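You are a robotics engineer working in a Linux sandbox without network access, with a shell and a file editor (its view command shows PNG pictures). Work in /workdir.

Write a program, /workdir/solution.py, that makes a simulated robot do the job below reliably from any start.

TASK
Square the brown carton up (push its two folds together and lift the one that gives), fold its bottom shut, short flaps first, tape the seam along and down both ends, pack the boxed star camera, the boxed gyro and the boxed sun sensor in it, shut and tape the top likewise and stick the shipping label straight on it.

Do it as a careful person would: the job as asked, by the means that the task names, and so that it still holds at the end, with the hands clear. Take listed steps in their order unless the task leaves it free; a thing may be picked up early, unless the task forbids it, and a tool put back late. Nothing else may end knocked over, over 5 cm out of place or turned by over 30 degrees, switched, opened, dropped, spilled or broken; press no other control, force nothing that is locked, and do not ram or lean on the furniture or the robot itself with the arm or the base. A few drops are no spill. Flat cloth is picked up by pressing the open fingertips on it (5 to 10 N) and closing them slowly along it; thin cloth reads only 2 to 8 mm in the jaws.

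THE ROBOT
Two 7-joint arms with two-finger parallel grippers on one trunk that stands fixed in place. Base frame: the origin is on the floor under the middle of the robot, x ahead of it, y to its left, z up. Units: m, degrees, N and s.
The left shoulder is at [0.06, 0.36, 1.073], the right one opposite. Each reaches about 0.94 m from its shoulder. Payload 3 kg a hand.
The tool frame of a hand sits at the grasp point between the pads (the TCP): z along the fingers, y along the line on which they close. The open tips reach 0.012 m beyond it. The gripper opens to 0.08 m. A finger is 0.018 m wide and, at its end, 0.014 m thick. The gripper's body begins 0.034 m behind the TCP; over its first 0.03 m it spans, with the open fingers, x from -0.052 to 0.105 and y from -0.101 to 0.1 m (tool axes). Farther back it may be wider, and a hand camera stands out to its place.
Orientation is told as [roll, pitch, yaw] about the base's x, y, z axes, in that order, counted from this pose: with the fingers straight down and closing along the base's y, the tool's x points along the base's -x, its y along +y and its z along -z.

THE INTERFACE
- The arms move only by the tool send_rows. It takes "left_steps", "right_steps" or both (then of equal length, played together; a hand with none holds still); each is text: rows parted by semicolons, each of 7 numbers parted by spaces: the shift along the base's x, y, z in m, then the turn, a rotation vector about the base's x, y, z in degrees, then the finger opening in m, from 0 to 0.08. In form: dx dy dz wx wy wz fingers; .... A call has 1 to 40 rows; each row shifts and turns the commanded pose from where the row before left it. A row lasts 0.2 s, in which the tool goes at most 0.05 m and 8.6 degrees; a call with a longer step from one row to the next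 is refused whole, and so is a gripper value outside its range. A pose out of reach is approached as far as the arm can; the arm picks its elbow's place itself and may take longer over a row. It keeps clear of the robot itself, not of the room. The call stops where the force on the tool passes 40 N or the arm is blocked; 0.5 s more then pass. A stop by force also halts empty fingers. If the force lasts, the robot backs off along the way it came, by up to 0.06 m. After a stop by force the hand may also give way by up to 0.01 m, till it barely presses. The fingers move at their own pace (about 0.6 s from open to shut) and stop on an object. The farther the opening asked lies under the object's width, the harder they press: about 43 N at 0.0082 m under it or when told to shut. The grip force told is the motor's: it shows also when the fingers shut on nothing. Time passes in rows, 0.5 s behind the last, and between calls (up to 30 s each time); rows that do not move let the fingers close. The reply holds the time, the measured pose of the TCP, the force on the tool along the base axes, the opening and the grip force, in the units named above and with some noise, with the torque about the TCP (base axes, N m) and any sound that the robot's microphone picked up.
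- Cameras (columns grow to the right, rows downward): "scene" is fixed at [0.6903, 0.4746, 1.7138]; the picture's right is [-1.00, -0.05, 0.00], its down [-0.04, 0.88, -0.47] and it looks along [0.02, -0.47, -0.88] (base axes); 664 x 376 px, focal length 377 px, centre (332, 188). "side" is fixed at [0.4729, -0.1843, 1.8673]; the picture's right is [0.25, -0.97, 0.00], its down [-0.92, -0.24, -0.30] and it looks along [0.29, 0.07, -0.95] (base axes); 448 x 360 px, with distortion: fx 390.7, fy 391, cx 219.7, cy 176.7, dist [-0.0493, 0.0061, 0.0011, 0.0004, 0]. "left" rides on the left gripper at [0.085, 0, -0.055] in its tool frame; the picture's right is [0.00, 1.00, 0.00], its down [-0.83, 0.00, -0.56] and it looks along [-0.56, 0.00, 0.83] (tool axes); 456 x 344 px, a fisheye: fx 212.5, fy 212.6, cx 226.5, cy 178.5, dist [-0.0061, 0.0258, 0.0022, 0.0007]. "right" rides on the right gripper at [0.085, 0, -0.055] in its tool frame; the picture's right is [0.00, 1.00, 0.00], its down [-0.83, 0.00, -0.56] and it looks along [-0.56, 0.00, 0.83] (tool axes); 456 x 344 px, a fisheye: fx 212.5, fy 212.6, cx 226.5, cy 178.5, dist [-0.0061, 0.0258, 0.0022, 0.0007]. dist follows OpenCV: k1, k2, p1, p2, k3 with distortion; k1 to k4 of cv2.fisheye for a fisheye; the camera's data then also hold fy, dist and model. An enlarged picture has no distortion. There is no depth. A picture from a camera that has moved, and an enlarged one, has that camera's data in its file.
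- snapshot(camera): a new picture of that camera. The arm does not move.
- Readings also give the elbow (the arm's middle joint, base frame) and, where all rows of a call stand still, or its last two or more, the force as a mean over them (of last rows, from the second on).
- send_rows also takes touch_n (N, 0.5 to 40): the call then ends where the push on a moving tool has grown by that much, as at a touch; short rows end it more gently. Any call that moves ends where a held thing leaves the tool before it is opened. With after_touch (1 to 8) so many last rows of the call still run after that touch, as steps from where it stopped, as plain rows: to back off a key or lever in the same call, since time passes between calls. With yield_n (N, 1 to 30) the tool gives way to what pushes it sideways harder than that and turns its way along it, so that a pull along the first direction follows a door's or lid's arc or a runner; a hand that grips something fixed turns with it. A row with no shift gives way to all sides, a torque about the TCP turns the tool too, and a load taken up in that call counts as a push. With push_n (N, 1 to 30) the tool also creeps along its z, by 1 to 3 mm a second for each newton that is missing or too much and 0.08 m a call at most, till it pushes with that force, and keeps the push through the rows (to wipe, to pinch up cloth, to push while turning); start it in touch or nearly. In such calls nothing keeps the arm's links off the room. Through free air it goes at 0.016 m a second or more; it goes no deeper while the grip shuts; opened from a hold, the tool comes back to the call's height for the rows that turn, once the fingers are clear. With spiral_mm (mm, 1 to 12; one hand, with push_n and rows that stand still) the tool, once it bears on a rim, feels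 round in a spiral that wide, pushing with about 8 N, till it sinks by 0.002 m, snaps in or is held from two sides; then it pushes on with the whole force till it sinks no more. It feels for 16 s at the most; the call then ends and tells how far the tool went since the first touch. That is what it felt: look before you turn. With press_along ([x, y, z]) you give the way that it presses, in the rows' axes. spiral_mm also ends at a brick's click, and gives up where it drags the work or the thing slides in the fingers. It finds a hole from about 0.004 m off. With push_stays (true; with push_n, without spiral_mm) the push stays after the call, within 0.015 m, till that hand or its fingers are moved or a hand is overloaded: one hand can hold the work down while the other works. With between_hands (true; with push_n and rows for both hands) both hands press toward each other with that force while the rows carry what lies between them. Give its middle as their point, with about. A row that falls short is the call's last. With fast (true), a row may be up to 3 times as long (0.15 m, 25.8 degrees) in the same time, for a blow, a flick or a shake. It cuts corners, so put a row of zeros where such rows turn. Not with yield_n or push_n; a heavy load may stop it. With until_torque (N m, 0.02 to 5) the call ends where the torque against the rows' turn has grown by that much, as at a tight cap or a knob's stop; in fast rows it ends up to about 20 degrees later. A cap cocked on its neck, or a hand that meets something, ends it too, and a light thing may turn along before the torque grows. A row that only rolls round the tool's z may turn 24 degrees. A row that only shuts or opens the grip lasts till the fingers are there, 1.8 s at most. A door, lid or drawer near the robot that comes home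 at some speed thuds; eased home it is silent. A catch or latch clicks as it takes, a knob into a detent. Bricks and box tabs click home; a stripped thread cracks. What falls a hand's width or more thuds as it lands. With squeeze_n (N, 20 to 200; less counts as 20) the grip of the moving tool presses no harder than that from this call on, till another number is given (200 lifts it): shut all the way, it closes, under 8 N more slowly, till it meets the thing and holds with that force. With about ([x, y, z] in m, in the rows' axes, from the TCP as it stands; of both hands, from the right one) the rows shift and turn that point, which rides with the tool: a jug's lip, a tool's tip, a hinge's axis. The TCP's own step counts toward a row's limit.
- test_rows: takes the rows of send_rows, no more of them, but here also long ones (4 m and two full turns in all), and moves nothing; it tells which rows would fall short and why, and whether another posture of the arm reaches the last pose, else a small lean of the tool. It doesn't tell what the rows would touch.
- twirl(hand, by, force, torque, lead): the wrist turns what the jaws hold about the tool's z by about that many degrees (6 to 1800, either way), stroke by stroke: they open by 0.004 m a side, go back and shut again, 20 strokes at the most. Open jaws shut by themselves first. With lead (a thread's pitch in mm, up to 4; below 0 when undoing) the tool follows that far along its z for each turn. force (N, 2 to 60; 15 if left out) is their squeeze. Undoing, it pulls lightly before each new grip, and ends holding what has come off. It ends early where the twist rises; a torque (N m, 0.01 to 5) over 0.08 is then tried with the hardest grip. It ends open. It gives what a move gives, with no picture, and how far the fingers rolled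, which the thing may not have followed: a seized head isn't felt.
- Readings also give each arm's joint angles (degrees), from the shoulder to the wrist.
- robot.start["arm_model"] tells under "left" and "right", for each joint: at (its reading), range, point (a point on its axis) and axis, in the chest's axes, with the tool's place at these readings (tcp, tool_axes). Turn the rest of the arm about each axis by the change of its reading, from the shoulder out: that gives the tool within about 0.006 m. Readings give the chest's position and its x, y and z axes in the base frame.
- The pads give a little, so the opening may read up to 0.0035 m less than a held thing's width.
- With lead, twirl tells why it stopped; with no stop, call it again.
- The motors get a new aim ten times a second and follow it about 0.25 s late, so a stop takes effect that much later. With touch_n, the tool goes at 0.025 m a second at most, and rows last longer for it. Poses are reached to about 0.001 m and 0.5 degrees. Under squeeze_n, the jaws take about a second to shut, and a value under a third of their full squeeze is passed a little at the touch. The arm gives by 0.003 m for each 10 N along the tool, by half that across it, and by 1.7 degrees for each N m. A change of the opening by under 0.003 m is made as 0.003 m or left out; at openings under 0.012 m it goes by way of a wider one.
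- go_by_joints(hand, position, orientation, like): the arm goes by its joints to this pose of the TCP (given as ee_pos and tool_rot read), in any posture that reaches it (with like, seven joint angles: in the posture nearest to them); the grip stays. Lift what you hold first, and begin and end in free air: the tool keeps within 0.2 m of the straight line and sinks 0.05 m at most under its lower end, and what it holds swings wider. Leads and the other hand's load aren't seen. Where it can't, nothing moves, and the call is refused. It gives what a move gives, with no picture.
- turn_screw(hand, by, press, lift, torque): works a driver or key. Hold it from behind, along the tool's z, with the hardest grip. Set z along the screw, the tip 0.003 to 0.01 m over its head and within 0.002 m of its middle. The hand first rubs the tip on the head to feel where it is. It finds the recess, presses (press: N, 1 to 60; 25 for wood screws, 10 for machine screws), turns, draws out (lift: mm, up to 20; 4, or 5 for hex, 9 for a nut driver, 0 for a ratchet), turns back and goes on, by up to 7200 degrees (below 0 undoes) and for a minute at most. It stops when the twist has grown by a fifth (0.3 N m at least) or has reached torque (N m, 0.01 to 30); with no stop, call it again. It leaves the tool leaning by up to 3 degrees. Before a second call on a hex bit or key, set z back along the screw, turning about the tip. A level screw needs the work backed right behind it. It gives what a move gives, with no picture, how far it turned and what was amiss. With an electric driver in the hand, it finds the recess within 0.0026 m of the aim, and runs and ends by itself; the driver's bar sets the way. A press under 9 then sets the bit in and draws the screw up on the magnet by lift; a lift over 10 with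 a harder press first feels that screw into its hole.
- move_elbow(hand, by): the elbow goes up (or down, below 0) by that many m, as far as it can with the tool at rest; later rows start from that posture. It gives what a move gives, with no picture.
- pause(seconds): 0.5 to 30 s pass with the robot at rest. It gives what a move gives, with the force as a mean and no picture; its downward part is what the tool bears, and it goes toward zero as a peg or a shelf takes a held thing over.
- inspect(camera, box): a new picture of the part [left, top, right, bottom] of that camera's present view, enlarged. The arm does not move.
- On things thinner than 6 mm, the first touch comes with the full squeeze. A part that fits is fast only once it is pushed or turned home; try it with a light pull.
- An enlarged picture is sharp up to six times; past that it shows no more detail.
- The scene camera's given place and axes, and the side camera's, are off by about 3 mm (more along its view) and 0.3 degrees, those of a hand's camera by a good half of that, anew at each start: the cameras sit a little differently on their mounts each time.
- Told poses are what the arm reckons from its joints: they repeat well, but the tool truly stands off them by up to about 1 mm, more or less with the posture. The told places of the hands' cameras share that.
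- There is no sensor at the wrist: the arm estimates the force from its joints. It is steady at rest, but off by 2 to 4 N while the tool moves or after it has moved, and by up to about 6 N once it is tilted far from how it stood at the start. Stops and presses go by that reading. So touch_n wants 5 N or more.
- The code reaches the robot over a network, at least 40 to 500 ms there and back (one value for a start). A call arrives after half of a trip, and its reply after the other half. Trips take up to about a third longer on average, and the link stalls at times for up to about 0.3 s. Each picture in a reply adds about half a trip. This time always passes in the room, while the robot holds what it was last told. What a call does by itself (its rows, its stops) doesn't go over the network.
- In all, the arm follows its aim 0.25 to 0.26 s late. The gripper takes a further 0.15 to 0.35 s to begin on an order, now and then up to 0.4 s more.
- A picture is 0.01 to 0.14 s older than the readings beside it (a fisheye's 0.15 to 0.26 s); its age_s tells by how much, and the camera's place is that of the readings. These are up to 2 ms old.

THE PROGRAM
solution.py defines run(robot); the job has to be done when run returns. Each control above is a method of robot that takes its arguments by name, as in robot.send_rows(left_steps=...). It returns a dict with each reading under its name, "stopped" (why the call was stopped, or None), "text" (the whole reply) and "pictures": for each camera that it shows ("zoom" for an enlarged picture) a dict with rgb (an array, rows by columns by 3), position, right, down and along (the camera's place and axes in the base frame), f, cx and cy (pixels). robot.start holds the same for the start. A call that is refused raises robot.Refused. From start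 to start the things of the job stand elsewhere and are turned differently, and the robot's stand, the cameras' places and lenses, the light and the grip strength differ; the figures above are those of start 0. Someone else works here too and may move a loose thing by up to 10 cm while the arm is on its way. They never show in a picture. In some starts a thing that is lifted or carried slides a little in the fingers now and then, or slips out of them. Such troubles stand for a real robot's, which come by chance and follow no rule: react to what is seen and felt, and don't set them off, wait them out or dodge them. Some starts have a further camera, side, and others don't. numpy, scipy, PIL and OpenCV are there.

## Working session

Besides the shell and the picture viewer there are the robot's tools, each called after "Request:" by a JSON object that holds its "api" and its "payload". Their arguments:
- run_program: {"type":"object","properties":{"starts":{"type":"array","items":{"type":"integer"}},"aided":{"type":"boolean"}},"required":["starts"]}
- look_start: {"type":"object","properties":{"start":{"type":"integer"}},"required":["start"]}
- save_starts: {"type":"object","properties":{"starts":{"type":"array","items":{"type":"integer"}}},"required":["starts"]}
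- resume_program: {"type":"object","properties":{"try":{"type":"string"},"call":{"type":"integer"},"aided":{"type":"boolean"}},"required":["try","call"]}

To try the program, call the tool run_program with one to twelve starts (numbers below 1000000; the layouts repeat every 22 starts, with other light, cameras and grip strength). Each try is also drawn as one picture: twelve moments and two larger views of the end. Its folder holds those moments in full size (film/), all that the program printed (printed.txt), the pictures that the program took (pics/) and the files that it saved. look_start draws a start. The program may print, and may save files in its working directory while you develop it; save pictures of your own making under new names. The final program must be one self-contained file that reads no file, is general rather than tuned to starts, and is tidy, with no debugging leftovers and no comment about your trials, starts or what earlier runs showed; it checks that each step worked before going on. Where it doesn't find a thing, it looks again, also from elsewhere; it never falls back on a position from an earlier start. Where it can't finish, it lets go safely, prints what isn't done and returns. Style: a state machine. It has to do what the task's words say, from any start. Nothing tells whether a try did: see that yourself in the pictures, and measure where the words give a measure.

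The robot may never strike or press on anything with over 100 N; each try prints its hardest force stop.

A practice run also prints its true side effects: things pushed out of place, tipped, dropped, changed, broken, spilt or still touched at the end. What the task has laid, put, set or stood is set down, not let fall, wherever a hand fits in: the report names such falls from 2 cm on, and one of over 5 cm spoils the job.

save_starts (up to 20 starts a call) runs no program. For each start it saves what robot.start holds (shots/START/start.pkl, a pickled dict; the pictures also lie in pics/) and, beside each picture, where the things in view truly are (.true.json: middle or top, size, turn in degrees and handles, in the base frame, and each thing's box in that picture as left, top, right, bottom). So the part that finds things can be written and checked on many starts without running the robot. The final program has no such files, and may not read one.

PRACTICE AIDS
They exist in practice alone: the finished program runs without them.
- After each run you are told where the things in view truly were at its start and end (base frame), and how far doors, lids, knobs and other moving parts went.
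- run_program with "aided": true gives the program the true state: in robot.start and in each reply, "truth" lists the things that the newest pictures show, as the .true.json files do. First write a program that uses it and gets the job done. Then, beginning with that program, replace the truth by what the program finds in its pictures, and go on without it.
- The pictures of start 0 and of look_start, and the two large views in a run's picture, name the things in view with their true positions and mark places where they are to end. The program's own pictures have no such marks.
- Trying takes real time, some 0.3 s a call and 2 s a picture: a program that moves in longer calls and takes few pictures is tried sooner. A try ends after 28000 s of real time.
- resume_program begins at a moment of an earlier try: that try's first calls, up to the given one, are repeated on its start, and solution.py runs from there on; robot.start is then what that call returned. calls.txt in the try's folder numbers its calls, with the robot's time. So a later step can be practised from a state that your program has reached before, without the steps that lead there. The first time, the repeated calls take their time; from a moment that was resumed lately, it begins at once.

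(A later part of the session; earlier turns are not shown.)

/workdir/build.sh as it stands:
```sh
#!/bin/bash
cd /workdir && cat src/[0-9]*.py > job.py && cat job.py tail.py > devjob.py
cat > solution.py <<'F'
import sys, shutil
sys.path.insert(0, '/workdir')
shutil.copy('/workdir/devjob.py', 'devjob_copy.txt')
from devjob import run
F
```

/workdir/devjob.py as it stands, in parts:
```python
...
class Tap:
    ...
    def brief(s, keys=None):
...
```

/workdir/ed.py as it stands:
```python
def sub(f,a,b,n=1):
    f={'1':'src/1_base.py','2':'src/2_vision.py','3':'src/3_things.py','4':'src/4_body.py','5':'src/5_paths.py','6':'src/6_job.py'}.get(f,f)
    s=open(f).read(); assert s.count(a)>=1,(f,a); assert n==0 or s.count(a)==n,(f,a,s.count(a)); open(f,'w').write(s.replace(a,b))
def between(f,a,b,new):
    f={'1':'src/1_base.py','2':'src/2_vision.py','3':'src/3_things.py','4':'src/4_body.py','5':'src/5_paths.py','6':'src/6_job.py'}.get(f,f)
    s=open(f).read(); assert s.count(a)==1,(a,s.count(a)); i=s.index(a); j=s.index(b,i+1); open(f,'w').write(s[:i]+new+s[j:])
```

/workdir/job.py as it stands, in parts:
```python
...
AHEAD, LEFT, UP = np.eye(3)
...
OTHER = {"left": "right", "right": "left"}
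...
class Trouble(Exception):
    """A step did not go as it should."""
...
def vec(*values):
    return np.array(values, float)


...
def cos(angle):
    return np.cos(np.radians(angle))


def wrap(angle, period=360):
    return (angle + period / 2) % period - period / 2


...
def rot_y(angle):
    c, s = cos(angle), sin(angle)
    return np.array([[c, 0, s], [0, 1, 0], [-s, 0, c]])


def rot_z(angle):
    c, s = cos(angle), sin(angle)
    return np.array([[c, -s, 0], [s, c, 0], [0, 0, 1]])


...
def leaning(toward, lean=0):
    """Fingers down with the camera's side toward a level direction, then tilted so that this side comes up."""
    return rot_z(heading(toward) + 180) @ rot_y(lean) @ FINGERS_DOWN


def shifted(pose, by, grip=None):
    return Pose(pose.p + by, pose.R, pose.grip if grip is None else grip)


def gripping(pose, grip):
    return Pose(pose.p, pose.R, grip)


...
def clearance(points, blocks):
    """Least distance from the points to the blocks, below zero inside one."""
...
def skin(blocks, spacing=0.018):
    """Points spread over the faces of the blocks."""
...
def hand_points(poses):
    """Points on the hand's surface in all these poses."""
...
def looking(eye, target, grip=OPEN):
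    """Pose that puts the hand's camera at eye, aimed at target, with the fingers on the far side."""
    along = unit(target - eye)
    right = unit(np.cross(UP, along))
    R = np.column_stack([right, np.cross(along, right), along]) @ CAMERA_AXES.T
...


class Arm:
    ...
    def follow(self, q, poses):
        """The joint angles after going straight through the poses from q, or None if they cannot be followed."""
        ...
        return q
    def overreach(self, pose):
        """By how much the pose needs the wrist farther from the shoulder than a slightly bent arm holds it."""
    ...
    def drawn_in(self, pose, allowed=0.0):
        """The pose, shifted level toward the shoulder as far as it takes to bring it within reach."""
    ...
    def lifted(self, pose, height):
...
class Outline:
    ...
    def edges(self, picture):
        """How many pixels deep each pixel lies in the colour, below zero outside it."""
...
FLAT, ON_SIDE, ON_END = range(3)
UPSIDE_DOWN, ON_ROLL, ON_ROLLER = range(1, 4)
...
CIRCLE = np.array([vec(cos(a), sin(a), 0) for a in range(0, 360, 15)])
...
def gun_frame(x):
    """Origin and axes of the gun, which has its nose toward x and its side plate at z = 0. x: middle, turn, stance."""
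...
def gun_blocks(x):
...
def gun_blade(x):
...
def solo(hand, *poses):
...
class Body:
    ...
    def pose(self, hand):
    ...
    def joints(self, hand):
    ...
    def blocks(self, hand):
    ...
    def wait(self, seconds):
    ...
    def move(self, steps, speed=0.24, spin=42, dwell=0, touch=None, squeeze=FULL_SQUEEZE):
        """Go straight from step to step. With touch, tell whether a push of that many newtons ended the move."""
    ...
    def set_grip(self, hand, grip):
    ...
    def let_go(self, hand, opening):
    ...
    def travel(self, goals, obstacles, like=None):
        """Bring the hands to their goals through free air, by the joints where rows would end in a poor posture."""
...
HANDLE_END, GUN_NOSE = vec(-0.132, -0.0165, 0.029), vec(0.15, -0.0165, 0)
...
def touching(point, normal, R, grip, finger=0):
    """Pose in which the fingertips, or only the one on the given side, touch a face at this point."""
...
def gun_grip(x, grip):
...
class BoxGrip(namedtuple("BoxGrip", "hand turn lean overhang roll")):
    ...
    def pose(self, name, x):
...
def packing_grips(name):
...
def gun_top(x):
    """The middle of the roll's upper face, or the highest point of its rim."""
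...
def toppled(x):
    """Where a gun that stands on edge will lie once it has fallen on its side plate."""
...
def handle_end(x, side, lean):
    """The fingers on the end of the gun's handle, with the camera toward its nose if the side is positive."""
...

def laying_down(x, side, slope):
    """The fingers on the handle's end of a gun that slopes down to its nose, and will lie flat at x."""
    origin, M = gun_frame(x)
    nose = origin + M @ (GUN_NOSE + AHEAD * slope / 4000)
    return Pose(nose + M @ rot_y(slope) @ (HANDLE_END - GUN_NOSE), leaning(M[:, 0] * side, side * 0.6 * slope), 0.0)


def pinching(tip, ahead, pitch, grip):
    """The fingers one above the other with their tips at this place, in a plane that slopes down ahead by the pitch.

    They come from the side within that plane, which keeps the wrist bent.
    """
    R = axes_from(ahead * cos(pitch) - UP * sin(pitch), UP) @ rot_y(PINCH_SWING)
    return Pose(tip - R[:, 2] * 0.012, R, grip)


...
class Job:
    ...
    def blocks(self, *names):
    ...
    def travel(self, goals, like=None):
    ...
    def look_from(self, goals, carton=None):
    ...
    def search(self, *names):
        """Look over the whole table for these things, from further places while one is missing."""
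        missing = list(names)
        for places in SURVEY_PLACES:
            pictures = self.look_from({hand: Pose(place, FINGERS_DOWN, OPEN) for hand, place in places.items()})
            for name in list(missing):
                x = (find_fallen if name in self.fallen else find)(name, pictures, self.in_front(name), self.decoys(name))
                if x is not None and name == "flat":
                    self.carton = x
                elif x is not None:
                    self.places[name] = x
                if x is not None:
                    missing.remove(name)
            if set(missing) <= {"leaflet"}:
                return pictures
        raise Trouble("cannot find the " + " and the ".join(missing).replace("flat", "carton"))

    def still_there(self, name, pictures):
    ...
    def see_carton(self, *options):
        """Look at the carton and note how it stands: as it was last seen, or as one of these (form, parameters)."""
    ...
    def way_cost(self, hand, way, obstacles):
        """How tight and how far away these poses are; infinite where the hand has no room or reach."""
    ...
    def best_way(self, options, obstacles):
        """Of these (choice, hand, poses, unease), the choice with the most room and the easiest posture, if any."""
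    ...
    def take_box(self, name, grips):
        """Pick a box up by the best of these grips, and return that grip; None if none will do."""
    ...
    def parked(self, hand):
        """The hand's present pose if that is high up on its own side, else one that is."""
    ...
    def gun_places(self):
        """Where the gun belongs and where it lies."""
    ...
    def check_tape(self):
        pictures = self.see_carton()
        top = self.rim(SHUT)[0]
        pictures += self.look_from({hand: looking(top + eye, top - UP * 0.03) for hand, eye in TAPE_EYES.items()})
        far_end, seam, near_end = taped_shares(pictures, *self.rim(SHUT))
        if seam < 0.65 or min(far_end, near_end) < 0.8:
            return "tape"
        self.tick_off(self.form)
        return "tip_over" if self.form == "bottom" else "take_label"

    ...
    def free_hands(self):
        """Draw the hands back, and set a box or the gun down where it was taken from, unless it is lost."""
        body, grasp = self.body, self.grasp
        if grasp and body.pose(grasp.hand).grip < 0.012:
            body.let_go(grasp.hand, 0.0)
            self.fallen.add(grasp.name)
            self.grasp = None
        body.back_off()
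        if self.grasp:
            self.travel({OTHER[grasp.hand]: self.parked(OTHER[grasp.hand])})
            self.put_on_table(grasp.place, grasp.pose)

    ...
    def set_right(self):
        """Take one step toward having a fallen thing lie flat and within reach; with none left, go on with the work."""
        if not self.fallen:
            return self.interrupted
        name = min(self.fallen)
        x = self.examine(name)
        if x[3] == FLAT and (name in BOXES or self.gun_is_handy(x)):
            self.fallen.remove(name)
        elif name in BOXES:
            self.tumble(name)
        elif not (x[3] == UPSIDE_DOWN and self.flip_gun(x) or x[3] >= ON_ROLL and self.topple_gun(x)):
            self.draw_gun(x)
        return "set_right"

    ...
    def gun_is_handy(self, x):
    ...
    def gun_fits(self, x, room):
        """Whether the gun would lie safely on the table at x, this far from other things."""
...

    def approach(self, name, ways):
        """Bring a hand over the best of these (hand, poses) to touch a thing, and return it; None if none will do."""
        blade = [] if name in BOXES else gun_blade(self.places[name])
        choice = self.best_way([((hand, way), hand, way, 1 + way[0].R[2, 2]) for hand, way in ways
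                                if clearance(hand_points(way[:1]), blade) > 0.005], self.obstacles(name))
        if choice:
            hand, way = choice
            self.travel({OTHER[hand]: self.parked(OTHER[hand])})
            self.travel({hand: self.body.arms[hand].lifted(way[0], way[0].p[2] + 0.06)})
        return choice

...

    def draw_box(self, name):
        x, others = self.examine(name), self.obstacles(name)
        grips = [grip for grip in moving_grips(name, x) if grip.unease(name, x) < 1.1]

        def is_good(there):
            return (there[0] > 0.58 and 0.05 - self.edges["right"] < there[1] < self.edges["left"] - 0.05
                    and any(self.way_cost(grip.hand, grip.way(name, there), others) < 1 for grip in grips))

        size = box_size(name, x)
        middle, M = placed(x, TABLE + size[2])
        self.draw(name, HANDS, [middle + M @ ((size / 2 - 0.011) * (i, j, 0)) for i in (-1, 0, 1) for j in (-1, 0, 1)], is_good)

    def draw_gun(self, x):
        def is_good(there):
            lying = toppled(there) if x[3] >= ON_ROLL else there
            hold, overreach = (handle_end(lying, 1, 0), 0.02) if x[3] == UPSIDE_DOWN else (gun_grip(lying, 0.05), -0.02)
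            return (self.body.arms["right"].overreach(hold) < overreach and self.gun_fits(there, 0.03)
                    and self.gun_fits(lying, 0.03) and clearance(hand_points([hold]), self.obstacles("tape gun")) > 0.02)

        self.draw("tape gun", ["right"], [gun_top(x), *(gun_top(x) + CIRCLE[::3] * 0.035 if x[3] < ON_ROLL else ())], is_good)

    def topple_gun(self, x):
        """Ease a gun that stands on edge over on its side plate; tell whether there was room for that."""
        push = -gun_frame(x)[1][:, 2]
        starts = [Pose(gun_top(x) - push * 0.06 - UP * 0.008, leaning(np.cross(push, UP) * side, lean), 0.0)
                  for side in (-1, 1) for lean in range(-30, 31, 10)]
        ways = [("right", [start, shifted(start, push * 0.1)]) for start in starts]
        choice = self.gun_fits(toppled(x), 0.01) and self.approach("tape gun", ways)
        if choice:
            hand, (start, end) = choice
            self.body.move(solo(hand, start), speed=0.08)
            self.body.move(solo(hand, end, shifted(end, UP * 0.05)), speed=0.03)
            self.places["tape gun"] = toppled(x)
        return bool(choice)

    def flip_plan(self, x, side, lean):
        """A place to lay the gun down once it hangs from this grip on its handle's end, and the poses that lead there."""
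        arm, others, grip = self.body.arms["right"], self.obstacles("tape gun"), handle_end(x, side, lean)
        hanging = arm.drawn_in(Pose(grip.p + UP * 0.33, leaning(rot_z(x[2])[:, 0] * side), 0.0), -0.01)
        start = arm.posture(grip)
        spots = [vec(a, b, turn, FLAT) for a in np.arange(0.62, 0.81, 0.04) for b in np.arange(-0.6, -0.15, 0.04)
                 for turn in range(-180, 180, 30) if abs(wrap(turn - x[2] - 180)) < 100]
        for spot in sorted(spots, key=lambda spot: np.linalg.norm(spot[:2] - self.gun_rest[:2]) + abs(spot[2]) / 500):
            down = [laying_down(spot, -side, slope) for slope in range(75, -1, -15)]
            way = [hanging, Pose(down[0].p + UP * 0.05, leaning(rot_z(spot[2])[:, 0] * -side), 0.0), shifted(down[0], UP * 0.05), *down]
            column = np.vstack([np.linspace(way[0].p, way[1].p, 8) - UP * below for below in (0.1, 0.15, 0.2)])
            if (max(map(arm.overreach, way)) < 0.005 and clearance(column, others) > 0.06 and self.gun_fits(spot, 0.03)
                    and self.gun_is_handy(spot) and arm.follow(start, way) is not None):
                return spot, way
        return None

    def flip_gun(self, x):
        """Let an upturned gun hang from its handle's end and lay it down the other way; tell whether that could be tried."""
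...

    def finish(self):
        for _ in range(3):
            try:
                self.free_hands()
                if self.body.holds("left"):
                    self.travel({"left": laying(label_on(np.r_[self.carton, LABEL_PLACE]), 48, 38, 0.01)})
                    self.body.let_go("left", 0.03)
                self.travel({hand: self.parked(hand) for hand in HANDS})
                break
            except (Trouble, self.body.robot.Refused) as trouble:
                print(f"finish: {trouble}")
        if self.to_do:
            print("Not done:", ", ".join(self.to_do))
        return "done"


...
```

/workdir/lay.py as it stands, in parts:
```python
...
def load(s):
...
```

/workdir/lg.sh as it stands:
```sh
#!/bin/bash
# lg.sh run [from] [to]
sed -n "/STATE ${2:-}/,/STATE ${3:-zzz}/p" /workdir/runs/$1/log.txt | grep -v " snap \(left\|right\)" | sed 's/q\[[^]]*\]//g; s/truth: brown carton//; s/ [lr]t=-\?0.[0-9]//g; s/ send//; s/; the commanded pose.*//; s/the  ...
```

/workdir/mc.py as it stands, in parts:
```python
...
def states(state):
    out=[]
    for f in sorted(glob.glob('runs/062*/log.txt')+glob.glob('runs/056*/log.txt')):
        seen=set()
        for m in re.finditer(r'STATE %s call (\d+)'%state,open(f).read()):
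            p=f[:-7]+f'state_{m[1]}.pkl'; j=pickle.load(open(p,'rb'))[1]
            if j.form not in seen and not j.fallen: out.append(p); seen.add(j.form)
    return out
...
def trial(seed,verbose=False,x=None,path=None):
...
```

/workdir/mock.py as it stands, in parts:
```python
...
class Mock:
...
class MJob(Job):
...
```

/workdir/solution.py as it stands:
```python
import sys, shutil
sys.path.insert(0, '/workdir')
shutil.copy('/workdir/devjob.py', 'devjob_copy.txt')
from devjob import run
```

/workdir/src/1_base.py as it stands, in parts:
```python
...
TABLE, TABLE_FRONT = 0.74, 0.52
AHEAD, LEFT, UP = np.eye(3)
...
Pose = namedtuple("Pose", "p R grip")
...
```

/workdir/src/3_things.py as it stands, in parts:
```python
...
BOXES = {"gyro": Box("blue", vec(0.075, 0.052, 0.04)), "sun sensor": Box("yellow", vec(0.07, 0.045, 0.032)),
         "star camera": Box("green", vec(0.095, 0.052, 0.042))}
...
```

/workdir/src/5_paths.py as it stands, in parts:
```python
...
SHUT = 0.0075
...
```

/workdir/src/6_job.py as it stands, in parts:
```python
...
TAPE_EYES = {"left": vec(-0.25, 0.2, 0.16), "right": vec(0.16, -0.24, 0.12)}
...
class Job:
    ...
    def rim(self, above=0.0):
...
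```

```bash
cd /workdir; grep shares runs/067*/log.txt | awk '{print $1,$3,$4,$5}' | tr '\n' ' '; echo; W=260 ./lg.sh 067_start29 square_up check_tipped | head -40; grep -B14 -A3 "^tip_over: a pose" runs/067_start42/log.txt | grep -v " snap " | cut -c1-300
```

```text
runs/067_start23/log.txt: [1. 1. 1.] runs/067_start23/log.txt: [0.92 1. 1. runs/067_start29/log.txt: [1. 1. 1.] runs/067_start29/log.txt: [1. 1. 1.] runs/067_start33/log.txt: [1. 1. 1.] runs/067_start33/log.txt: [1. 1. 1.] runs/067_start37/log.txt: [1. 1. 1.] runs/067_start37/log.txt: [1. 1. 1.] runs/067_start39/log.txt: [1. 1. 1.] runs/067_start39/log.txt: [1. 1. 1.] runs/067_start41/log.txt: [1. 1. 1.] runs/067_start41/log.txt: [1. 1. 1.] runs/067_start42/log.txt: [1. 1. 1.] runs/067_start42/log.txt: [1. 1. 1.] runs/067_start50/log.txt: [1. 1. 1.] runs/067_start50/log.txt: [1. 1. 1.] 
STATE square_up call 30 t=48 wall=102
 [31 52s] travel:1401 | L [0.7528 0.1932 0.8979] F[2 2 0] g0.0398 | R [ 0.6174 -0.1804 0.8995] F[ 0 2 -1] g0.0398 
 find flat: [ 0.7117 0.0746 -20.625 2. ] fits [(0.97, 0.43)] inside [0.67, 0.09, 0.818] y-110.0 tNone lw=2.0 lb=0.0 rb=-0.0 bb=0.0 bt=0.0 fb=0.0 ft=0.0
 [34 54s] square_up:1710 | L [0.7535 0.1902 0.7693] F[0 2 1] g0.0398 | R [ 0.6168 -0.181 0.7717] F[0 0 0] g0.0398 
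 truth: lw=2.0 lb=0.0 rb=-0.0 bb=0.0 ft=0.0 fb=0.0 bt=0.0
 [35 55s] square_up:1711 | L [0.7511 0.1836 0.7579] F[2 5 0] g0.0398 | R [ 0.6195 -0.1739 0.7592] F[-2 -5 0] g0.04 
 truth: lw=2.0 lb=0.0 rb=-0.0 ft=0.0 bb=0.0 fb=0.0 bt=0.0
 [36 59s] square_up:1712 | L [0.6594 0.1455 0.7534] F[1 1 0] g0.0398 | R [ 0.6599 -0.2513 0.7576] F[-1 -1 0] g0.0398 
 truth: lw=2.0 rb=-0.0 lb=0.0 bb=0.0 bt=0.0 fb=0.0 ft=0.0
 [37 61s] square_up:1713 | L [0.6606 0.1403 0.7534] F[-1 20 1] g0.0398 | R [ 0.6609 -0.2474 0.7575] F[ -2 -19 2] g0.04 
 truth: lw=2.0 rb=-0.0 lb=0.0 bb=0.0 bt=0.0 fb=0.0 ft=0.0
 [38 69s] square_up:1716 | L [0.66 0.1428 0.8686] F[3 4 3] g0.0398 | R [ 0.6601 -0.0934 0.9141] F[ 1 -3 2] g0.0398 
 TEXT stopped in row 37 (right hand): passed its limit at 40 N (the readings are from after the stop)
 truth: lw=104.2 lb=0.0 bb=0.0 bt=0.0 rb=-0.0 fb=0.1 ft=0.1
square_up: stopped in row 37 (right hand): passed its limit at 40 N (the readings are from after the stop)
STATE recover call 38 t=69 wall=138
 [39 71s] free_hands:2056 | L [0.6603 0.144 0.8686] F[2 2 2] g0.0548 
 [40 73s] free_hands:2056 | R [ 0.6611 -0.0947 0.9157] F[-1 -3 3] g0.055 
 [41 75s] free_hands:2056 | L [0.659 0.1515 0.9095] F[2 3 0] g0.0548 | R [ 0.6597 -0.089 0.9564] F[ 0 -1 -2] g0.055 
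 [42 77s] free_hands:2056 | L [0.6593 0.1513 1.0689] F[1 0 0] g0.0548 | R [ 0.6595 -0.0883 1.0672] F[ 0 -1 -1] g0.055 
 [43 80s] look_from:1405 | L [0.6687 0.2675 1.0988] F[0 1 1] g0.0798 | R [ 0.6697 -0.2195 1.0969] F[ 0 0 -2] g0.0799 
 find tape gun: [ 0.8015 -0.333 1.125 0. ] fits [(0.41, 0.44), (0.93, 0.82)] truth: red tape gun [0.802, -0.337, 0.769] y0.0 t0
 find gyro: [ 0.7016 0.4528 48.0469 0. 0.74 ] fits [(0.85, 0.87)] truth: gyro [0.702, 0.451, 0.76] y-135.0 t0
 find sun sensor: [ 0.7161 0.263 104.0625 0. 0.74 ] fits [(0.82, 0.85)] truth: sun sensor [0.717, 0.262, 0.756] y105.0 t0
 find star camera: [ 0.7118 -0.4745 57.6562 0. 0.74 ] fits [(0.96, 0.88)] truth: star camera [0.712, -0.475, 0.761] y-122.0 t0
STATE set_right call 45 t=80 wall=163
STATE check_squared call 45 t=80 wall=163
 [46 85s] look_from:1405 | L [0.5745 0.2347 1.14 ] F[3 0 0] g0.0798 | R [ 0.5735 -0.1932 1.1397] F[ 0 -2 -2] g0.0799 
 find lying: [ 0.6597 0.0617 -0.5 41.875 ] fits [(0.98, 0.95)] inside [0.616, 0.063, 0.818] y-90.0 tNone bb=-0.0 rb=-0.0 lb=0.1 bt=-0.0 lw=41.3 fb=0.0
STATE square_up call 48 t=85 wall=171
 [49 88s] travel:1401 | L [0.6611 0.183 0.8953] F[ 2 0 -1] g0.0398 | R [ 0.6581 -0.1747 0.9959] F[-1 0 0] g0.0398 
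 find lying: [ 0.6595 0.0586 -0.25 43.875 ] fits [(0.98, 0.45)] inside [0.616, 0.063, 0.818] y-90.0 tNone lw=41.3 lb=0.1 ft=0.0 bb=-0.0 fb=0.0 bt=-0.0 rb=-0.0
 [52 90s] square_up:1710 | L [0.6606 0.1816 0.7681] F[ 1 1 -1] g0.0398 | R [ 0.6578 -0.1765 0.8685] F[ 0 0 -1] g0.0398 
 truth: lw=36.0 lb=0.1 rb=-0.0 ft=0.0 bb=-0.0 fb=0.0 bt=-0.0
 [53 92s] square_up:1711 | L [0.6601 0.1718 0.7585] F[ 1 1 -1] g0.0398 | R [ 0.6578 -0.1665 0.8539] F[ 0 -1 -1] g0.0398 
 truth: lw=29.1 lb=0.1 rb=-0.0 bb=-0.0 bt=-0.0 ft=0.0 fb=0.0
 [54 95s] square_up:1712 | L [0.6599 0.1436 0.7533] F[ 1 -1 4] g0.0398 | R [ 0.6605 -0.2141 0.8545] F[-1 0 -2] g0.0398 
 truth: lw=29.3 lb=0.1 rb=-0.0 bt=-0.0 bb=-0.0 ft=0.0 fb=0.0
 [55 96s] square_up:1713 | L [0.6603 0.1311 0.7566] F[2 2 1] g0.0398 | R [ 0.66 -0.1998 0.8504] F[ 0 -2 -1] g0.0398 
 truth: lw=30.2 rb=-0.0 lb=0.1 bt=0.0 bb=0.0 ft=0.0 fb=0.0
 [127 256s] look_from:1407 go_b | L [0.5515 0.2178 1.1396] F[-1 0 0] g0.0799 q[-47 -2 61 108 4 85 -56]
 [128 259s] look_from:1407 go_b | L [0.5612 0.23 1.1391] F[ 2 0 -1] g0.0799 q[ 6 -10 5 122 9 64 -60]
    find bottom: [ 0.6515  0.0201 68.0625 -1.1875 90.     90.     90.     90.    ] fits [(0.97, 0.94)] truth: brown carton [0.622, -0.053, 0.866] y-20.0 t90 brown carton inside [0.648, 0.019, 0.911] y-20.0 tNone lb=91.2 fb=90.3 bb=90.4 lw=87.4 rb=92.4 ft=0.7 lt=0.0 bt=1.5
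 [131 262s] look_from:1405 send | L [0.4799 0.1578 1.0675] F[ 0 -1 -2] g0.0799 q[ 11 -24 15 152 24 29 -32] | R [ 0.7554 -0.1366 1.0325] F[0 1 1] g0.0799 q[ -11 52 41 57 -3 87 -104]
    shares [1. 1. 1.]
STATE tip_over call 133 t=262 wall=646
 [134 266s] travel:1401 send | L [0.6923 0.1431 0.9668] F[ 1 -4 -1] g0.0302 q[ 17 26 -9 106 70 59 -160] | R [ 0.6086 -0.1027 0.9684] F[0 0 1] g0.03 q[ -42 40 75 138 33 -27 -107]
 [135 267s] tip_over:1736 send | L [0.692 0.1292 0.8929] F[ 1 -3 -1] g0.0302 q[ 16 34 -7 104 75 56 -167] | R [ 0.6104 -0.0883 0.8975] F[-1 -1 2] g0.03 q[-23 40 49 137 2 -33 -78]
 TEXT right hand out of reach, approached as far as the arm can: row 3 (row 3: joint 6 at its end (1 is at the shoulder); short by 0.005 m and 0.0 degrees)
 truth: brown carton [0.622, -0.053, 0.866] y-20.0 t90 fb=90.3 bb=90.4 bt=1.5 ft=0.7 lb=91.2 rb=92.4 lw=87.4 lt=0.0
tip_over: a pose is out of reach
STATE recover call 135 t=267 wall=657
 [136 269s] free_hands:2056 send | L [0.6918 0.129 0.8928] F[ 1 -3 -1] g0.0454 q[ 16 34 -7 104 75 56 -167]
 [137 271s] free_hands:2056 send | R [ 0.6104 -0.0885 0.8974] F[-1 -1 1] g0.0451 q[-23 40 49 137 2 -33 -78]
```

```bash
cd /workdir && grep -B12 -A3 "^recover: a pose" runs/067_start39/log.txt | grep -v " snap " | cut -c1-280; echo; grep -B12 -A3 "^pack: the fingers" runs/067_start29/log.txt | grep -v " snap " | cut -c1-250; echo; grep "STATE\|^[a-z_]*:\|find_fallen" runs/067_start41/log.txt | sed 's/fits.*truth//' | cut -c1-170 | grep -v "STATE check\|STATE fold\|STATE tip"
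```

```text
 truth: brown carton [0.688, -0.114, 0.742] y-107.0 t0 lt=0.0 ft=0.0 lw=2.0 bt=0.0 lb=0.0 fb=0.0
 [11 20s] take:1486 send | R [ 0.9093 -0.1477 0.799 ] F[ 1 0 -1] g0.0749 q[ 13 75 7 52 57 9 108]
 truth: brown carton [0.688, -0.114, 0.742] y-107.0 t0 lt=0.0 ft=0.0 lw=2.0 bt=0.0 lb=0.0 fb=0.0
 [12 21s] travel:1401 send | R [ 0.9102 -0.147 0.9256] F[1 0 0] g0.065 q[ 16 58 0 65 55 13 116]
 TEXT stopped in row 4 (right hand): the held thing left the tool; the commanded pose is now the measured one
make_room: stopped in row 4 (right hand): the held thing left the tool; the commanded pose is now the measured one
STATE recover call 12 t=21 wall=40
 [13 23s] free_hands:2056 send | L [0.5501 0.4199 1.1001] F[0 0 0] g0.0799 q[ -2 -10 -4 126 -1 64 -6]
 [14 25s] free_hands:2056 send | L [0.5504 0.4197 1.145 ] F[2 0 0] g0.0799 q[ -2 -12 -4 121 -1 71 -6] | R [ 0.9101 -0.1473 0.9504] F[2 0 1] g0.0 q[ 17 56 -2 66 54 15 119]
 [15 27s] free_hands:2056 send | L [0.5504 0.4197 1.1449] F[1 0 0] g0.0799 q[ -2 -12 -4 121 -1 71 -6] | R [ 0.91 -0.1482 1.0423] F[ 2 -1 1] g0.0 q[ 43 60 -52 65 89 39 119]
 TEXT right hand out of reach, approached as far as the arm can: row 4 (row 4: joint 7 at its end (1 is at the shoulder); short by 0.004 m and 0.0 degrees)
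recover: a pose is out of reach
STATE recover call 15 t=27 wall=46
 [16 29s] free_hands:2053 send | R [ 0.9104 -0.1474 1.0422] F[1 0 0] g0.0 q[ 43 60 -52 65 89 39 119]
 [17 31s] free_hands:2056 send | L [0.5504 0.4197 1.1449] F[1 0 0] g0.0799 q[ -2 -12 -4 121 -1 71 -6]

    find top: [  0.618   -0.0008  -3.1875   2.6875   3.1875   3.75   -34.4375 -30.875 ] fits [(0.93, 0.84)] truth: brown carton [0.545, 0.0, 0.792] y87.0 t90 brown carton inside [0.622, -0.004, 0.748] y87.0 tNone lt=0.1 rt=1.1 ft=-34.0 lw=87.5 bt=-34
STATE pack call 245 t=476 wall=1026
 [246 480s] travel:1401 send | L [0.5509 0.4202 1.0996] F[1 1 0] g0.0797 q[ -5 -10 -2 126 0 65 -7]
 [247 483s] travel:1401 send | R [ 0.7072 -0.4816 0.8655] F[ 0 1 -2] g0.0734 q[-12 36 4 97 -17 53 -55]
    find star camera: [ 0.7116 -0.4723 58.125   0.      0.74  ] fits [(0.99, 0.94)] truth: star camera [0.712, -0.475, 0.761] y-122.0 t0
 [249 484s] take:1476 send | R [ 0.7082 -0.4781 0.8217] F[-1 0 -2] g0.0734 q[-13 41 5 96 -19 50 -53]
 truth: brown carton [0.545, 0.0, 0.792] y87.0 t90 star camera [0.769, -0.469, 0.761] y-120.0 t0 lw=87.5 lt=0.1 rt=1.1 lb=89.9
 [250 486s] take:1477 send | R [ 0.7089 -0.4788 0.7957] F[-1 0 0] g0.0734 q[-12 44 5 96 -20 47 -52]
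 TEXT stopped in row 4 (right hand): the force on the tool changed by as much as was asked; the commanded pose now lies on the row's line, as far along as the tool got
 truth: brown carton [0.545, 0.0, 0.792] y87.0 t90 star camera [0.77, -0.469, 0.761] y-120.0 t0 lw=87.5 lt=0.1 rt=1.1 lb=89.9
pack: the fingers have met something on their way to the star camera
STATE recover call 250 t=486 wall=1036
 [251 488s] free_hands:2056 send | L [0.5508 0.42 1.0997] F[1 2 0] g0.0797 q[ -5 -10 -2 126 0 65 -7]
 [252 490s] free_hands:2056 send | R [ 0.7082 -0.4783 0.7957] F[-1 -1 -1] g0.0794 q[-12 44 5 96 -20 47 -52]

STATE survey call 0 t=0 wall=0
STATE make_room call 3 t=2 wall=10
make_room: stopped in row 2 (left hand): the held thing left the tool; the commanded pose is now the measured one
STATE recover call 11 t=21 wall=37
STATE set_right call 23 t=42 wall=77
STATE survey call 23 t=42 wall=77
STATE make_room call 26 t=46 wall=87
STATE make_room call 39 t=77 wall=128
STATE make_room call 52 t=102 wall=169
STATE make_room call 65 t=128 wall=221
STATE make_room call 79 t=151 wall=262
STATE square_up call 79 t=151 wall=263
STATE turn_for_taping call 111 t=230 wall=412
STATE tape call 129 t=274 wall=534
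tape: stopped in row 6 (right hand): the held thing left the tool; the commanded pose is now the measured one
STATE recover call 143 t=304 wall=608
    find_fallen tape gun: [  0.721   -0.4007 -10.9024   0.    ] : red tape gun [0.722, -0.403, 0.769] y-11.0 t0
STATE set_right call 155 t=325 wall=668
    find_fallen tape gun: [  0.722   -0.4023 -10.428    0.    ] : red tape gun [0.722, -0.403, 0.769] y-11.0 t0
STATE set_right call 160 t=337 wall=691
STATE tape call 160 t=337 wall=691
STATE put_gun_back call 192 t=418 wall=905
STATE spread_flaps call 227 t=490 wall=1021
STATE turn_for_packing call 235 t=509 wall=1045
STATE pack call 245 t=533 wall=1080
STATE push_gyro_to_wall call 260 t=565 wall=1126
STATE pack call 270 t=587 wall=1154
pack: stopped in row 1 (left hand): the held thing left the tool; the commanded pose is now the measured one
STATE recover call 279 t=605 wall=1173
    find_fallen sun sensor: [ 0.5859  0.4914 92.8125  0.      0.74  ] : sun sensor [0.584, 0.49, 0.756] y92.0 t0
STATE set_right call 293 t=628 wall=1203
    find_fallen sun sensor: [ 0.5844  0.4898 91.875   0.      0.74  ] : sun sensor [0.584, 0.49, 0.756] y92.0 t0
STATE set_right call 298 t=640 wall=1217
STATE pack call 298 t=640 wall=1217
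STATE pack call 316 t=672 wall=1267
STATE turn_for_taping call 344 t=739 wall=1355
STATE tape call 363 t=788 wall=1429
STATE put_gun_back call 396 t=871 wall=1596
STATE take_label call 410 t=898 wall=1632
STATE lay_label call 420 t=928 wall=1660
STATE press_label call 436 t=965 wall=1728
STATE finish call 450 t=995 wall=1769
```

```bash
cd /workdir && python3 - <<'E'
from ed import *
sub('6','''        pictures = self.see_carton()
        top = self.rim(SHUT)[0]
        pictures += self.look_from({hand: looking(top + eye, top - UP * 0.03) for hand, eye in TAPE_EYES.items()})
''','''        top = self.rim(SHUT)[0]
        pictures = self.look_from({hand: looking(top + eye, top - UP * 0.03) for hand, eye in TAPE_EYES.items()})
        pictures += self.see_carton()
''')
sub('6','''        if grasp and body.pose(grasp.hand).grip < 0.012:
''','''        body.wait(1)
        if grasp and body.pose(grasp.hand).grip < 0.012:
''')
sub('6','''                return pictures
        raise Trouble("cannot find the "''','''                return pictures
        self.fallen.update(set(missing) & {"tape gun", *BOXES})
        raise Trouble("cannot find the "''')
E
grep "STATE tape\|STATE pack" runs/067_start50/log.txt runs/067_start33/log.txt
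cat > exp2.py <<'E'
DONE=set()
def drop_box(job,name,roll,lean):
    body=job.body
    grip=job.take_box(name,[g for g in packing_grips(name)]); hand=grip.hand
    p=shifted(body.aim[hand],UP*0.075); body.move(solo(hand,p),speed=0.1)
    M=rot_z(job.grasp.place[2]); ax=M[:,0] if roll else M[:,1]
    for sign in (1,-1):
        R=Rotation.from_rotvec(ax*sign*(roll or lean),degrees=True).as_matrix(); q=Pose(p.p,R@p.R,0)
        if hand_points([q])[:,2].min()>TABLE+0.008 and body.arms[hand].follow(body.joints(hand),[q]) is not None: break
    body.move(solo(hand,q),speed=0.1); body.let_go(hand,0.08); body.move(solo(hand,shifted(body.aim[hand],UP*0.08)))
    job.grasp=None; job.fallen.add(name); job.interrupted='pack'; job.state='recover'; print('DROPPED',name,TAP.brief((name,)))
def hook(job):
    if MODE=='box':
        if job.state=='pack' and job.to_do[0] not in DONE:
            name=job.to_do[0]; DONE.add(name); drop_box(job,name,*DROPS[name])
        return job.state=='fold_short_flaps'
    if job.state=='tape':
        if 'gun' in DONE: return True
        DONE.add('gun'); job.gun_home=job.gun_places()[0]; job.travel({'left':job.parked('left')}); print('FLIP',job.flip_gun(job.places['tape gun']))
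        job.fallen.add('tape gun'); job.interrupted='tape'; job.state='recover'
E
```

```text
runs/067_start50/log.txt:STATE tape call 87 t=170 wall=348
runs/067_start50/log.txt:STATE pack call 176 t=338 wall=857
runs/067_start50/log.txt:STATE pack call 201 t=382 wall=940
runs/067_start50/log.txt:STATE pack call 219 t=412 wall=992
runs/067_start50/log.txt:STATE tape call 264 t=502 wall=1126
runs/067_start33/log.txt:STATE tape call 97 t=182 wall=351
runs/067_start33/log.txt:STATE pack call 189 t=353 wall=860
runs/067_start33/log.txt:STATE pack call 214 t=398 wall=941
runs/067_start33/log.txt:STATE pack call 232 t=429 wall=994
runs/067_start33/log.txt:STATE tape call 279 t=526 wall=1141
```

```bash
cd /workdir && cat > cfg.py <<'E'
RESUME=['067_start50/state_87.pkl']
WATCH=('square_up','tip_over','fold_','spread','drag','tape','label','pack','push_gyro','set_down','take','_gun','tumble','draw','drop')
MODE='gun'
exec(open('/workdir/exp2.py').read())
E
./build.sh; sed -i 's/SHOW\[:\] = \(.*\)$/SHOW[:] = sorted(job.fallen) or (["gun"] if state == "tape" else \1)/' tail.py; grep -n "SHOW\[" tail.py; ./build.sh
```

```text
84:            SHOW[:] = sorted(job.fallen) or (["gun"] if state == "tape" else ['shipping'] if 'label' in state else job.to_do[:1] if state == 'pack' else ['gyro'] if 'gyro' in state else [])
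```

Request:
{"api": "resume_program", "payload": {"try": "067_start50", "call": 87, "aided": true}}

```text
start 50: the program ran to its end; ended at 197 s after 17 calls; force stops 0; side effects: none; picture: runs/068_start50/film.png
truly, at the start (base frame, m): brown carton middle [0.737, 0.115, 0.742], turned -90.0 degrees; boxed star camera middle [0.68, -0.398, 0.761], turned 142.0 degrees; brown carton inside top [0.692, 0.115, 0.818], turned -90.0 degrees; boxed gyro middle [0.656, 0.356, 0.76], turned -163.0 degrees; boxed sun sensor middle [0.916, 0.161, 0.756], turned 80.0 degrees; shipping label middle [0.792, 0.43, 0.815], turned -90.0 degrees; brown carton back bottom flap middle [0.648, -0.035, 0.751], turned to 0.0 degrees (shut 90.0, open 0.0); red tape gun middle [0.751, -0.248, 0.769], turned 5.0 degrees; brown carton back wall middle [0.737, -0.035, 0.751], turned to 178.0 degrees (shut 90.0, open 0.0); brown carton back top flap middle [0.826, -0.035, 0.751], turned to 0.0 degrees (shut 90.0, open 0.0); brown carton front bottom flap middle [0.648, 0.115, 0.742], turned to 0.0 degrees (shut 90.0, open 0.0); brown carton left bottom flap middle [0.652, 0.15, 0.748], turned to 0.0 degrees (shut 90.0, open 0.0); brown carton left wall middle [0.737, 0.15, 0.748], turned to 2.0 degrees (shut 90.0, open 0.0)
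truly, at the end (base frame, m): brown carton middle [0.615, -0.091, 0.866], turned -18.0 degrees; boxed star camera middle [0.68, -0.398, 0.761], turned 142.0 degrees; brown carton inside top [0.639, -0.018, 0.911], turned -18.0 degrees; boxed gyro middle [0.656, 0.356, 0.76], turned -163.0 degrees; boxed sun sensor middle [0.62, 0.483, 0.756], turned 46.0 degrees; shipping label middle [0.792, 0.43, 0.815], turned -90.0 degrees; red tape gun middle [0.8, -0.461, 0.769], turned 0.0 degrees; brown carton right wall middle [0.748, -0.053, 0.866], turned to 87.4 degrees (shut 90.0, open 0.0); brown carton front bottom flap middle [0.624, -0.062, 0.941], turned to 51.8 degrees (shut 90.0, open 0.0); brown carton right bottom flap middle [0.712, -0.04, 0.911], turned to 93.8 degrees (shut 90.0, open 0.0); label feeder middle [0.818, 0.43, 0.777], turned -90.0 degrees; brown carton front top flap middle [0.615, -0.09, 0.778], turned to 0.6 degrees (shut 90.0, open 0.0); brown carton right top flap middle [0.748, -0.053, 0.782], turned to -0.0 degrees (shut 90.0, open 0.0); brown carton back bottom flap middle [0.659, 0.025, 0.941], turned to 51.9 degrees (shut 90.0, open 0.0)
truly, parts that move: brown carton back bottom flap turns from 90 (shut) to 0 (open) degrees: 0 at the start, 0 to 90.3 on the way, 51.9 at the end; brown carton back wall turns from 90 (shut) to 0 (open) degrees: 178 at the start, 46.8 to 178 on the way, 92.6 at the end; brown carton back top flap turns from 90 (shut) to 0 (open) degrees: 0 at the start, 0 to 1 on the way, 0.9 at the end; brown carton front bottom flap turns from 90 (shut) to 0 (open) degrees: 0 at the start, -1.6 to 90.2 on the way, 51.8 at the end; brown carton left bottom flap turns from 90 (shut) to 0 (open) degrees: 0 at the start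, 0 to 154.4 on the way, 90.1 at the end; brown carton left wall turns from 90 (shut) to 0 (open) degrees: 2 at the start, 2 to 133.2 on the way, 87.4 at the end; brown carton left top flap turns from 90 (shut) to 0 (open) degrees: 0 at the start, 0 to 0 on the way, 0 at the end; brown carton front top flap turns from 90 (shut) to 0 (open) degrees: 0 at the start, 0 to 0.6 on the way, 0.6 at the end
last state tape t=197
FLIP False
```

```bash
cd /workdir && cat > g4.py <<'E'
import sys; sys.argv=['x']
from mc import *
path='runs/067_start50/state_87.pkl'
real=pickle.load(open(path,'rb'))[1]; r=Mock(6); j=MJob(r); r.job=j; body=j.body; j.__dict__.update(real.__dict__); j.body=body; j.log=[]
op=body.pose; body.pose=lambda h: op(h)._replace(grip=0.023) if op(h).grip==0 else op(h)
x=j.places['tape gun']; print(x,j.places)
obstacles=j.obstacles("tape gun") + gun_blocks(x)[1:]
for side in (-1,1): print([j.way_cost('right',[handle_end(x,side,l)],obstacles) for l in range(-30,31,10)])
j.gun_is_handy=lambda x: True
print(j.flip_gun(x), j.places['tape gun'])
x=j.places['tape gun'].copy(); x[3]=1
print(trial(0,True,x,path)[:4])
E
python3 g4.py
```

```text
[ 0.8   -0.461  0.     0.   ] {'label feeder': array([ 0.794 ,  0.4294, -1.5   ]), 'gyro': array([ 0.6565,  0.3548, 16.875 ,  0.    ,  0.74  ]), 'star camera': array([  0.681 ,  -0.4012, 142.5   ,   0.    ,   0.74  ]), 'leaflet': array([ 1.09  ,  0.0395, -1.5625]), 'sun sensor': array([ 0.62 ,  0.482, 45.   ,  0.   ,  0.74 ]), 'tape gun': array([ 0.8  , -0.461,  0.   ,  0.   ])}
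[inf, inf, inf, inf, inf, inf, inf]
[inf, inf, inf, inf, inf, inf, inf]
False [ 0.8   -0.461  0.     0.   ]

('ok', '067_start50/state_87.pkl', [0.8, -0.461, 0.0, 1.0], [[0.95, -0.46, 0.0, 1.0], [0.78, -0.32, 90.0, 0.0], [0.78, -0.32, 90.0, 0.0]])
```

```bash
cd /workdir && sed -i "s|runs/067_start50/state_87.pkl|runs/067_start33/state_97.pkl|; s|Mock(6)|Mock(11)|" g4.py && python3 g4.py && sed -i "s|067_start50/state_87|067_start33/state_97|" cfg.py && python3 - <<'E'
s=open('/workdir/exp2.py').read()
s=s.replace("print('FLIP',job.flip_gun(job.places['tape gun']))","job.gun_is_handy=lambda x: True; print('FLIP',job.flip_gun(job.places['tape gun'])); del job.gun_is_handy")
open('/workdir/exp2.py','w').write(s)
E
```

```text
[ 0.8   -0.337  0.     0.   ] {'label feeder': array([ 0.7936,  0.4309, -2.    ]), 'star camera': array([ 0.709 , -0.4431, 97.5   ,  0.    ,  0.74  ]), 'leaflet': array([ 1.0926,  0.0385, -2.1875]), 'gyro': array([  0.62,   0.38, 135.  ,   0.  ,   0.74]), 'sun sensor': array([  0.74,   0.59, 180.  ,   0.  ,   0.74]), 'tape gun': array([ 0.8  , -0.337,  0.   ,  0.   ])}
[3.944608803936525, inf, inf, inf, inf, inf, inf]
[inf, inf, inf, inf, inf, inf, 3.944608803936525]
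True [ 0.78 -0.32 90.    0.  ]

('loop', '067_start33/state_97.pkl', [0.78, -0.32, 90.0, 1.0], [[0.87, -0.29, 90.0, 1.0], [0.87, -0.23, 90.0, 1.0], [0.87, -0.29, 90.0, 1.0], [0.87, -0.23, 90.0, 1.0], [0.87, -0.29, 90.0, 1.0], [0.87, -0.23, 90.0, 1.0], [0.87, -0.29, 90.0, 1.0], [0.87, -0.23, 90.0, 1.0]])
```

```bash
cd /workdir && python3 - <<'E'
from ed import *
sub('6','''        elif not (x[3] == UPSIDE_DOWN and self.flip_gun(x) or x[3] >= ON_ROLL and self.topple_gun(x)):
            self.draw_gun(x)
''','''        elif x[3] == UPSIDE_DOWN and (plan := self.flip_plan(x)):
            self.flip_gun(*plan)
        elif x[3] >= ON_ROLL and (plan := self.topple_plan(x)):
            self.topple_gun(x, *plan)
        else:
            self.draw_gun(x)
''')
between('6','    def approach(self, name, ways):','    def draw_box(','''    def way_to_touch(self, name, x, ways):
        """The best of these (hand, first pose, last pose) to touch a thing that lies at x; None if none will do."""
        blade = [] if name in BOXES else gun_blade(x)
        return self.best_way([((hand, *way), hand, way, 1 + way[0].R[2, 2]) for hand, *way in ways
                              if clearance(hand_points(way[:1]), blade) > 0.005], self.obstacles(name))

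    def approach(self, hand, pose):
        self.travel({OTHER[hand]: self.parked(OTHER[hand])})
        self.travel({hand: self.body.arms[hand].lifted(pose, pose.p[2] + 0.06)})

    def draw(self, name, hands, tops, is_good):
        """Press the fingertips on a thing at one of these points, and draw it to the nearest place that is good."""
        body, x, others = self.body, self.places[name], self.obstacles(name)
        points = skin(self.blocks(name), 0.04)
        room = min(clearance(points, others), 0.015) - 0.005
        presses = [touching(top, UP, leaning(rot_z(turn)[:, 0], lean), 0.015)
                   for top in tops for turn in range(-75, 76, 15) for lean in range(0, 61, 15)]
        presses = [(hand, press) for hand in hands for press in presses if self.way_cost(hand, [press], others) < np.inf]
        if not presses:
            raise Trouble(f"the {name} is out of reach")
        shifts = sorted((vec(a, b, 0) for a, b in itertools.product(np.arange(-0.36, 0.37, 0.03), repeat=2)), key=np.linalg.norm)[5:]
        for margin, shift in itertools.product((0.03, 0.012), shifts):
            there = np.r_[x[:3] + shift, x[3:]]
            if (all(clearance(points + shift * share, others) > room for share in np.linspace(1, 0.1, 10)) and is_good(there, margin)
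                    and (way := self.way_to_touch(name, x, [(hand, press, shifted(press, shift)) for hand, press in presses]))):
                break
        else:
            raise Trouble(f"there is no room to draw the {name} nearer")
        hand, press, _ = way
        self.approach(hand, press)
        body.move(solo(hand, shifted(press, UP * 0.025)), speed=0.1)
        if body.move(solo(hand, shifted(press, UP * -0.015)), touch=8):
            pressed = shifted(body.aim[hand], UP * -0.002)
            body.move(solo(hand, pressed, shifted(pressed, shift)), speed=0.06)
        body.move(solo(hand, shifted(body.aim[hand], UP * 0.07)), speed=0.12)
        self.places[name] = there

''')
sub('6','''        def is_good(there):
            return (there[0] > 0.58 and 0.05 - self.edges["right"] < there[1] < self.edges["left"] - 0.05
                    and any(self.way_cost(grip.hand, grip.way(name, there), others) < 1 for grip in grips))
''','''        def is_good(there, margin):
            return (there[0] > 0.58 and 0.05 - self.edges["right"] < there[1] < self.edges["left"] - 0.05
                    and any(self.way_cost(grip.hand, grip.way(name, there), others) < 0.03 / margin for grip in grips))
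''')
between('6','    def draw_gun(self, x):','    def finish(','''    def draw_gun(self, x):
        def is_good(there, margin):
            lying = toppled(there) if x[3] >= ON_ROLL else there
            hold = handle_end(lying, 1, 0) if x[3] == UPSIDE_DOWN else gun_grip(lying, 0.05)
            return (self.body.arms["right"].overreach(hold) < 0.015 - margin and self.gun_fits(there, margin) and self.gun_fits(lying, margin)
                    and clearance(hand_points([hold]), self.obstacles("tape gun")) > 0.7 * margin
                    and (self.gun_is_handy, self.flip_plan, self.topple_plan, self.topple_plan)[int(x[3])](there))

        self.draw("tape gun", ["right"], [gun_top(x), *(gun_top(x) + CIRCLE[::3] * 0.035 if x[3] < ON_ROLL else ())], is_good)

    def topple_plan(self, x):
        """The hand's way to ease a gun that stands on edge over on its side plate; None if there is no room for that."""
        push = -gun_frame(x)[1][:, 2]
        starts = [Pose(gun_top(x) - push * 0.06 - UP * 0.008, leaning(np.cross(push, UP) * side, lean), 0.0)
                  for side in (-1, 1) for lean in range(-30, 31, 10)]
        ways = [("right", start, shifted(start, push * 0.1)) for start in starts]
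        return self.way_to_touch("tape gun", x, ways) if self.gun_fits(toppled(x), 0.01) else None

    def topple_gun(self, x, hand, start, end):
        self.approach(hand, start)
        self.body.move(solo(hand, start), speed=0.08)
        self.body.move(solo(hand, end, shifted(end, UP * 0.05)), speed=0.03)
        self.places["tape gun"] = toppled(x)

    def flip_plan(self, x):
        """A grip on the end of an upturned gun's handle, a place to lay it the other way, and the poses that lead there."""
        arm, others = self.body.arms["right"], self.obstacles("tape gun")
        spots = [vec(a, b, turn, FLAT) for a in np.arange(0.62, 0.81, 0.04) for b in np.arange(-0.6, -0.15, 0.04)
                 for turn in range(-180, 180, 30) if abs(wrap(turn - x[2] - 180)) < 100]
        spots.sort(key=lambda spot: np.linalg.norm(spot[:2] - self.gun_rest[:2]) + abs(spot[2]) / 500)
        for side in sorted((-1, 1), key=lambda side: side * cos(x[2])):
            grips = {lean: handle_end(x, side, lean) for lean in range(-30, 31, 10)}
            grip = self.best_way([(grip, "right", [grip], abs(lean) / 20) for lean, grip in grips.items()], others + gun_blocks(x)[1:])
            if grip is None:
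                continue
            posture, hanging = arm.posture(grip), arm.drawn_in(Pose(grip.p + UP * 0.33, grips[0].R, 0.0), -0.01)
            for spot in spots:
                way = [hanging, *laying_down(spot, -side)]
                column = np.vstack([np.linspace(way[0].p, way[1].p, 8) - UP * below for below in (0.1, 0.15, 0.2)])
                if (max(map(arm.overreach, way)) < 0.005 and clearance(column, others) > 0.06 and self.gun_fits(spot, 0.03)
                        and self.gun_is_handy(spot) and arm.follow(posture, way) is not None):
                    return grip, spot, way
        return None

    def flip_gun(self, grip, spot, way):
        """Let the gun swing down from a light grip on its handle's end, then hold it fast and lay it down."""
        body = self.body
        self.approach("right", grip)
        body.move(solo("right", shifted(grip, UP * 0.04)), speed=0.1)
        body.move(solo("right", grip), touch=10)
        body.move(solo("right", gripping(body.aim["right"], 0.0)), dwell=6, squeeze=20)
        if abs(body.pose("right").grip - 0.023) > 0.005:
            raise Trouble("the fingers missed the tape gun")
        body.move(solo("right", way[0]), speed=0.1, dwell=3, squeeze=20)
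        body.move(solo("right", way[0]), dwell=2)
        body.move(solo("right", *way[1:]), speed=0.1, spin=30)
        body.set_grip("right", 0.05)
        body.move(solo("right", shifted(body.aim["right"], UP * 0.08)), speed=0.12)
        self.places["tape gun"] = spot

''')
between('5','def laying_down(','def pinching(','''def laying_down(x, side):
    """The poses that set a gun that hangs from its handle's end on its nose, and lower it until it lies flat at x."""
    origin, M = gun_frame(x)
    down = [Pose(origin + M @ (GUN_NOSE + AHEAD * slope / 4000 + rot_y(slope) @ (HANDLE_END - GUN_NOSE)),
                 leaning(M[:, 0] * side, side * 0.6 * slope), 0.0) for slope in range(75, -1, -15)]
    above = shifted(down[0], UP * 0.05)
    return [Pose(above.p, leaning(M[:, 0] * side), 0.0), above, *down]


''')
s=open('/workdir/exp2.py').read()
s=s.replace("print('FLIP',job.flip_gun(job.places['tape gun']))","job.flip_gun(*job.flip_plan(job.places['tape gun']))")
open('/workdir/exp2.py','w').write(s)
s=open('/workdir/g4.py').read()
s=s.replace("j.flip_gun(x)","j.flip_gun(*j.flip_plan(x))")
open('/workdir/g4.py','w').write(s)
s=open('/workdir/mc.py').read()
s=s.replace("glob.glob('runs/056*/log.txt')","glob.glob('runs/056*/log.txt')+glob.glob('runs/067*/log.txt')")
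open('/workdir/mc.py','w').write(s)
E
./build.sh; python3 g4.py;  time (python3 mc.py 0 80 > m1.txt 2>&1 & python3 mc.py 80 160 > m2.txt 2>&1; wait); cat m1.txt m2.txt | cut -c1-300
```

```text
[ 0.8   -0.337  0.     0.   ] {'label feeder': array([ 0.7936,  0.4309, -2.    ]), 'star camera': array([ 0.709 , -0.4431, 97.5   ,  0.    ,  0.74  ]), 'leaflet': array([ 1.0926,  0.0385, -2.1875]), 'gyro': array([  0.62,   0.38, 135.  ,   0.  ,   0.74]), 'sun sensor': array([  0.74,   0.59, 180.  ,   0.  ,   0.74]), 'tape gun': array([ 0.8  , -0.337,  0.   ,  0.   ])}
[3.944608803936525, inf, inf, inf, inf, inf, inf]
[inf, inf, inf, inf, inf, inf, 3.944608803936525]
None [ 0.78 -0.32 90.    0.  ]

('ok', '067_start33/state_97.pkl', [0.78, -0.32, 90.0, 1.0], [[0.84, -0.32, 90.0, 1.0], [0.7, -0.28, 0.0, 0.0], [0.7, -0.28, 0.0, 0.0]])
21 there is no room to draw the tape gun nearer 056_start6/state_89.pkl bottom [0.906, -0.423, -147.925, 1.0] [] 2
58 there is no room to draw the tape gun nearer 062_start28/state_87.pkl bottom [0.806, -0.449, -104.969, 2.0] [] 2
62 there is no room to draw the tape gun nearer 062_start17/state_101.pkl bottom [0.697, -0.318, -76.372, 2.0] [] 2
[(('ok', 0.0), 26), (('ok', 1.0), 22), (('ok', 2.0), 17), (('ok', 3.0), 12), (('there is no room to draw the tape gun nearer', 1.0), 1), (('there is no room to draw the tape gun nearer', 2.0), 2)]
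86 there is no room to draw the tape gun nearer 067_start50/state_87.pkl bottom [0.836, -0.248, -132.615, 1.0] [] 1
91 there is no room to draw the tape gun nearer 067_start33/state_97.pkl bottom [0.851, -0.385, -74.691, 2.0] [] 2
126 there is no room to draw the tape gun nearer 056_start6/state_89.pkl bottom [0.83, -0.401, -142.568, 1.0] [] 2
[(('ok', 0.0), 27), (('ok', 1.0), 22), (('ok', 2.0), 18), (('ok', 3.0), 10), (('there is no room to draw the tape gun nearer', 1.0), 2), (('there is no room to draw the tape gun nearer', 2.0), 1)]
real	1m10.112s
user	2m2.793s
sys	0m0.216s
```

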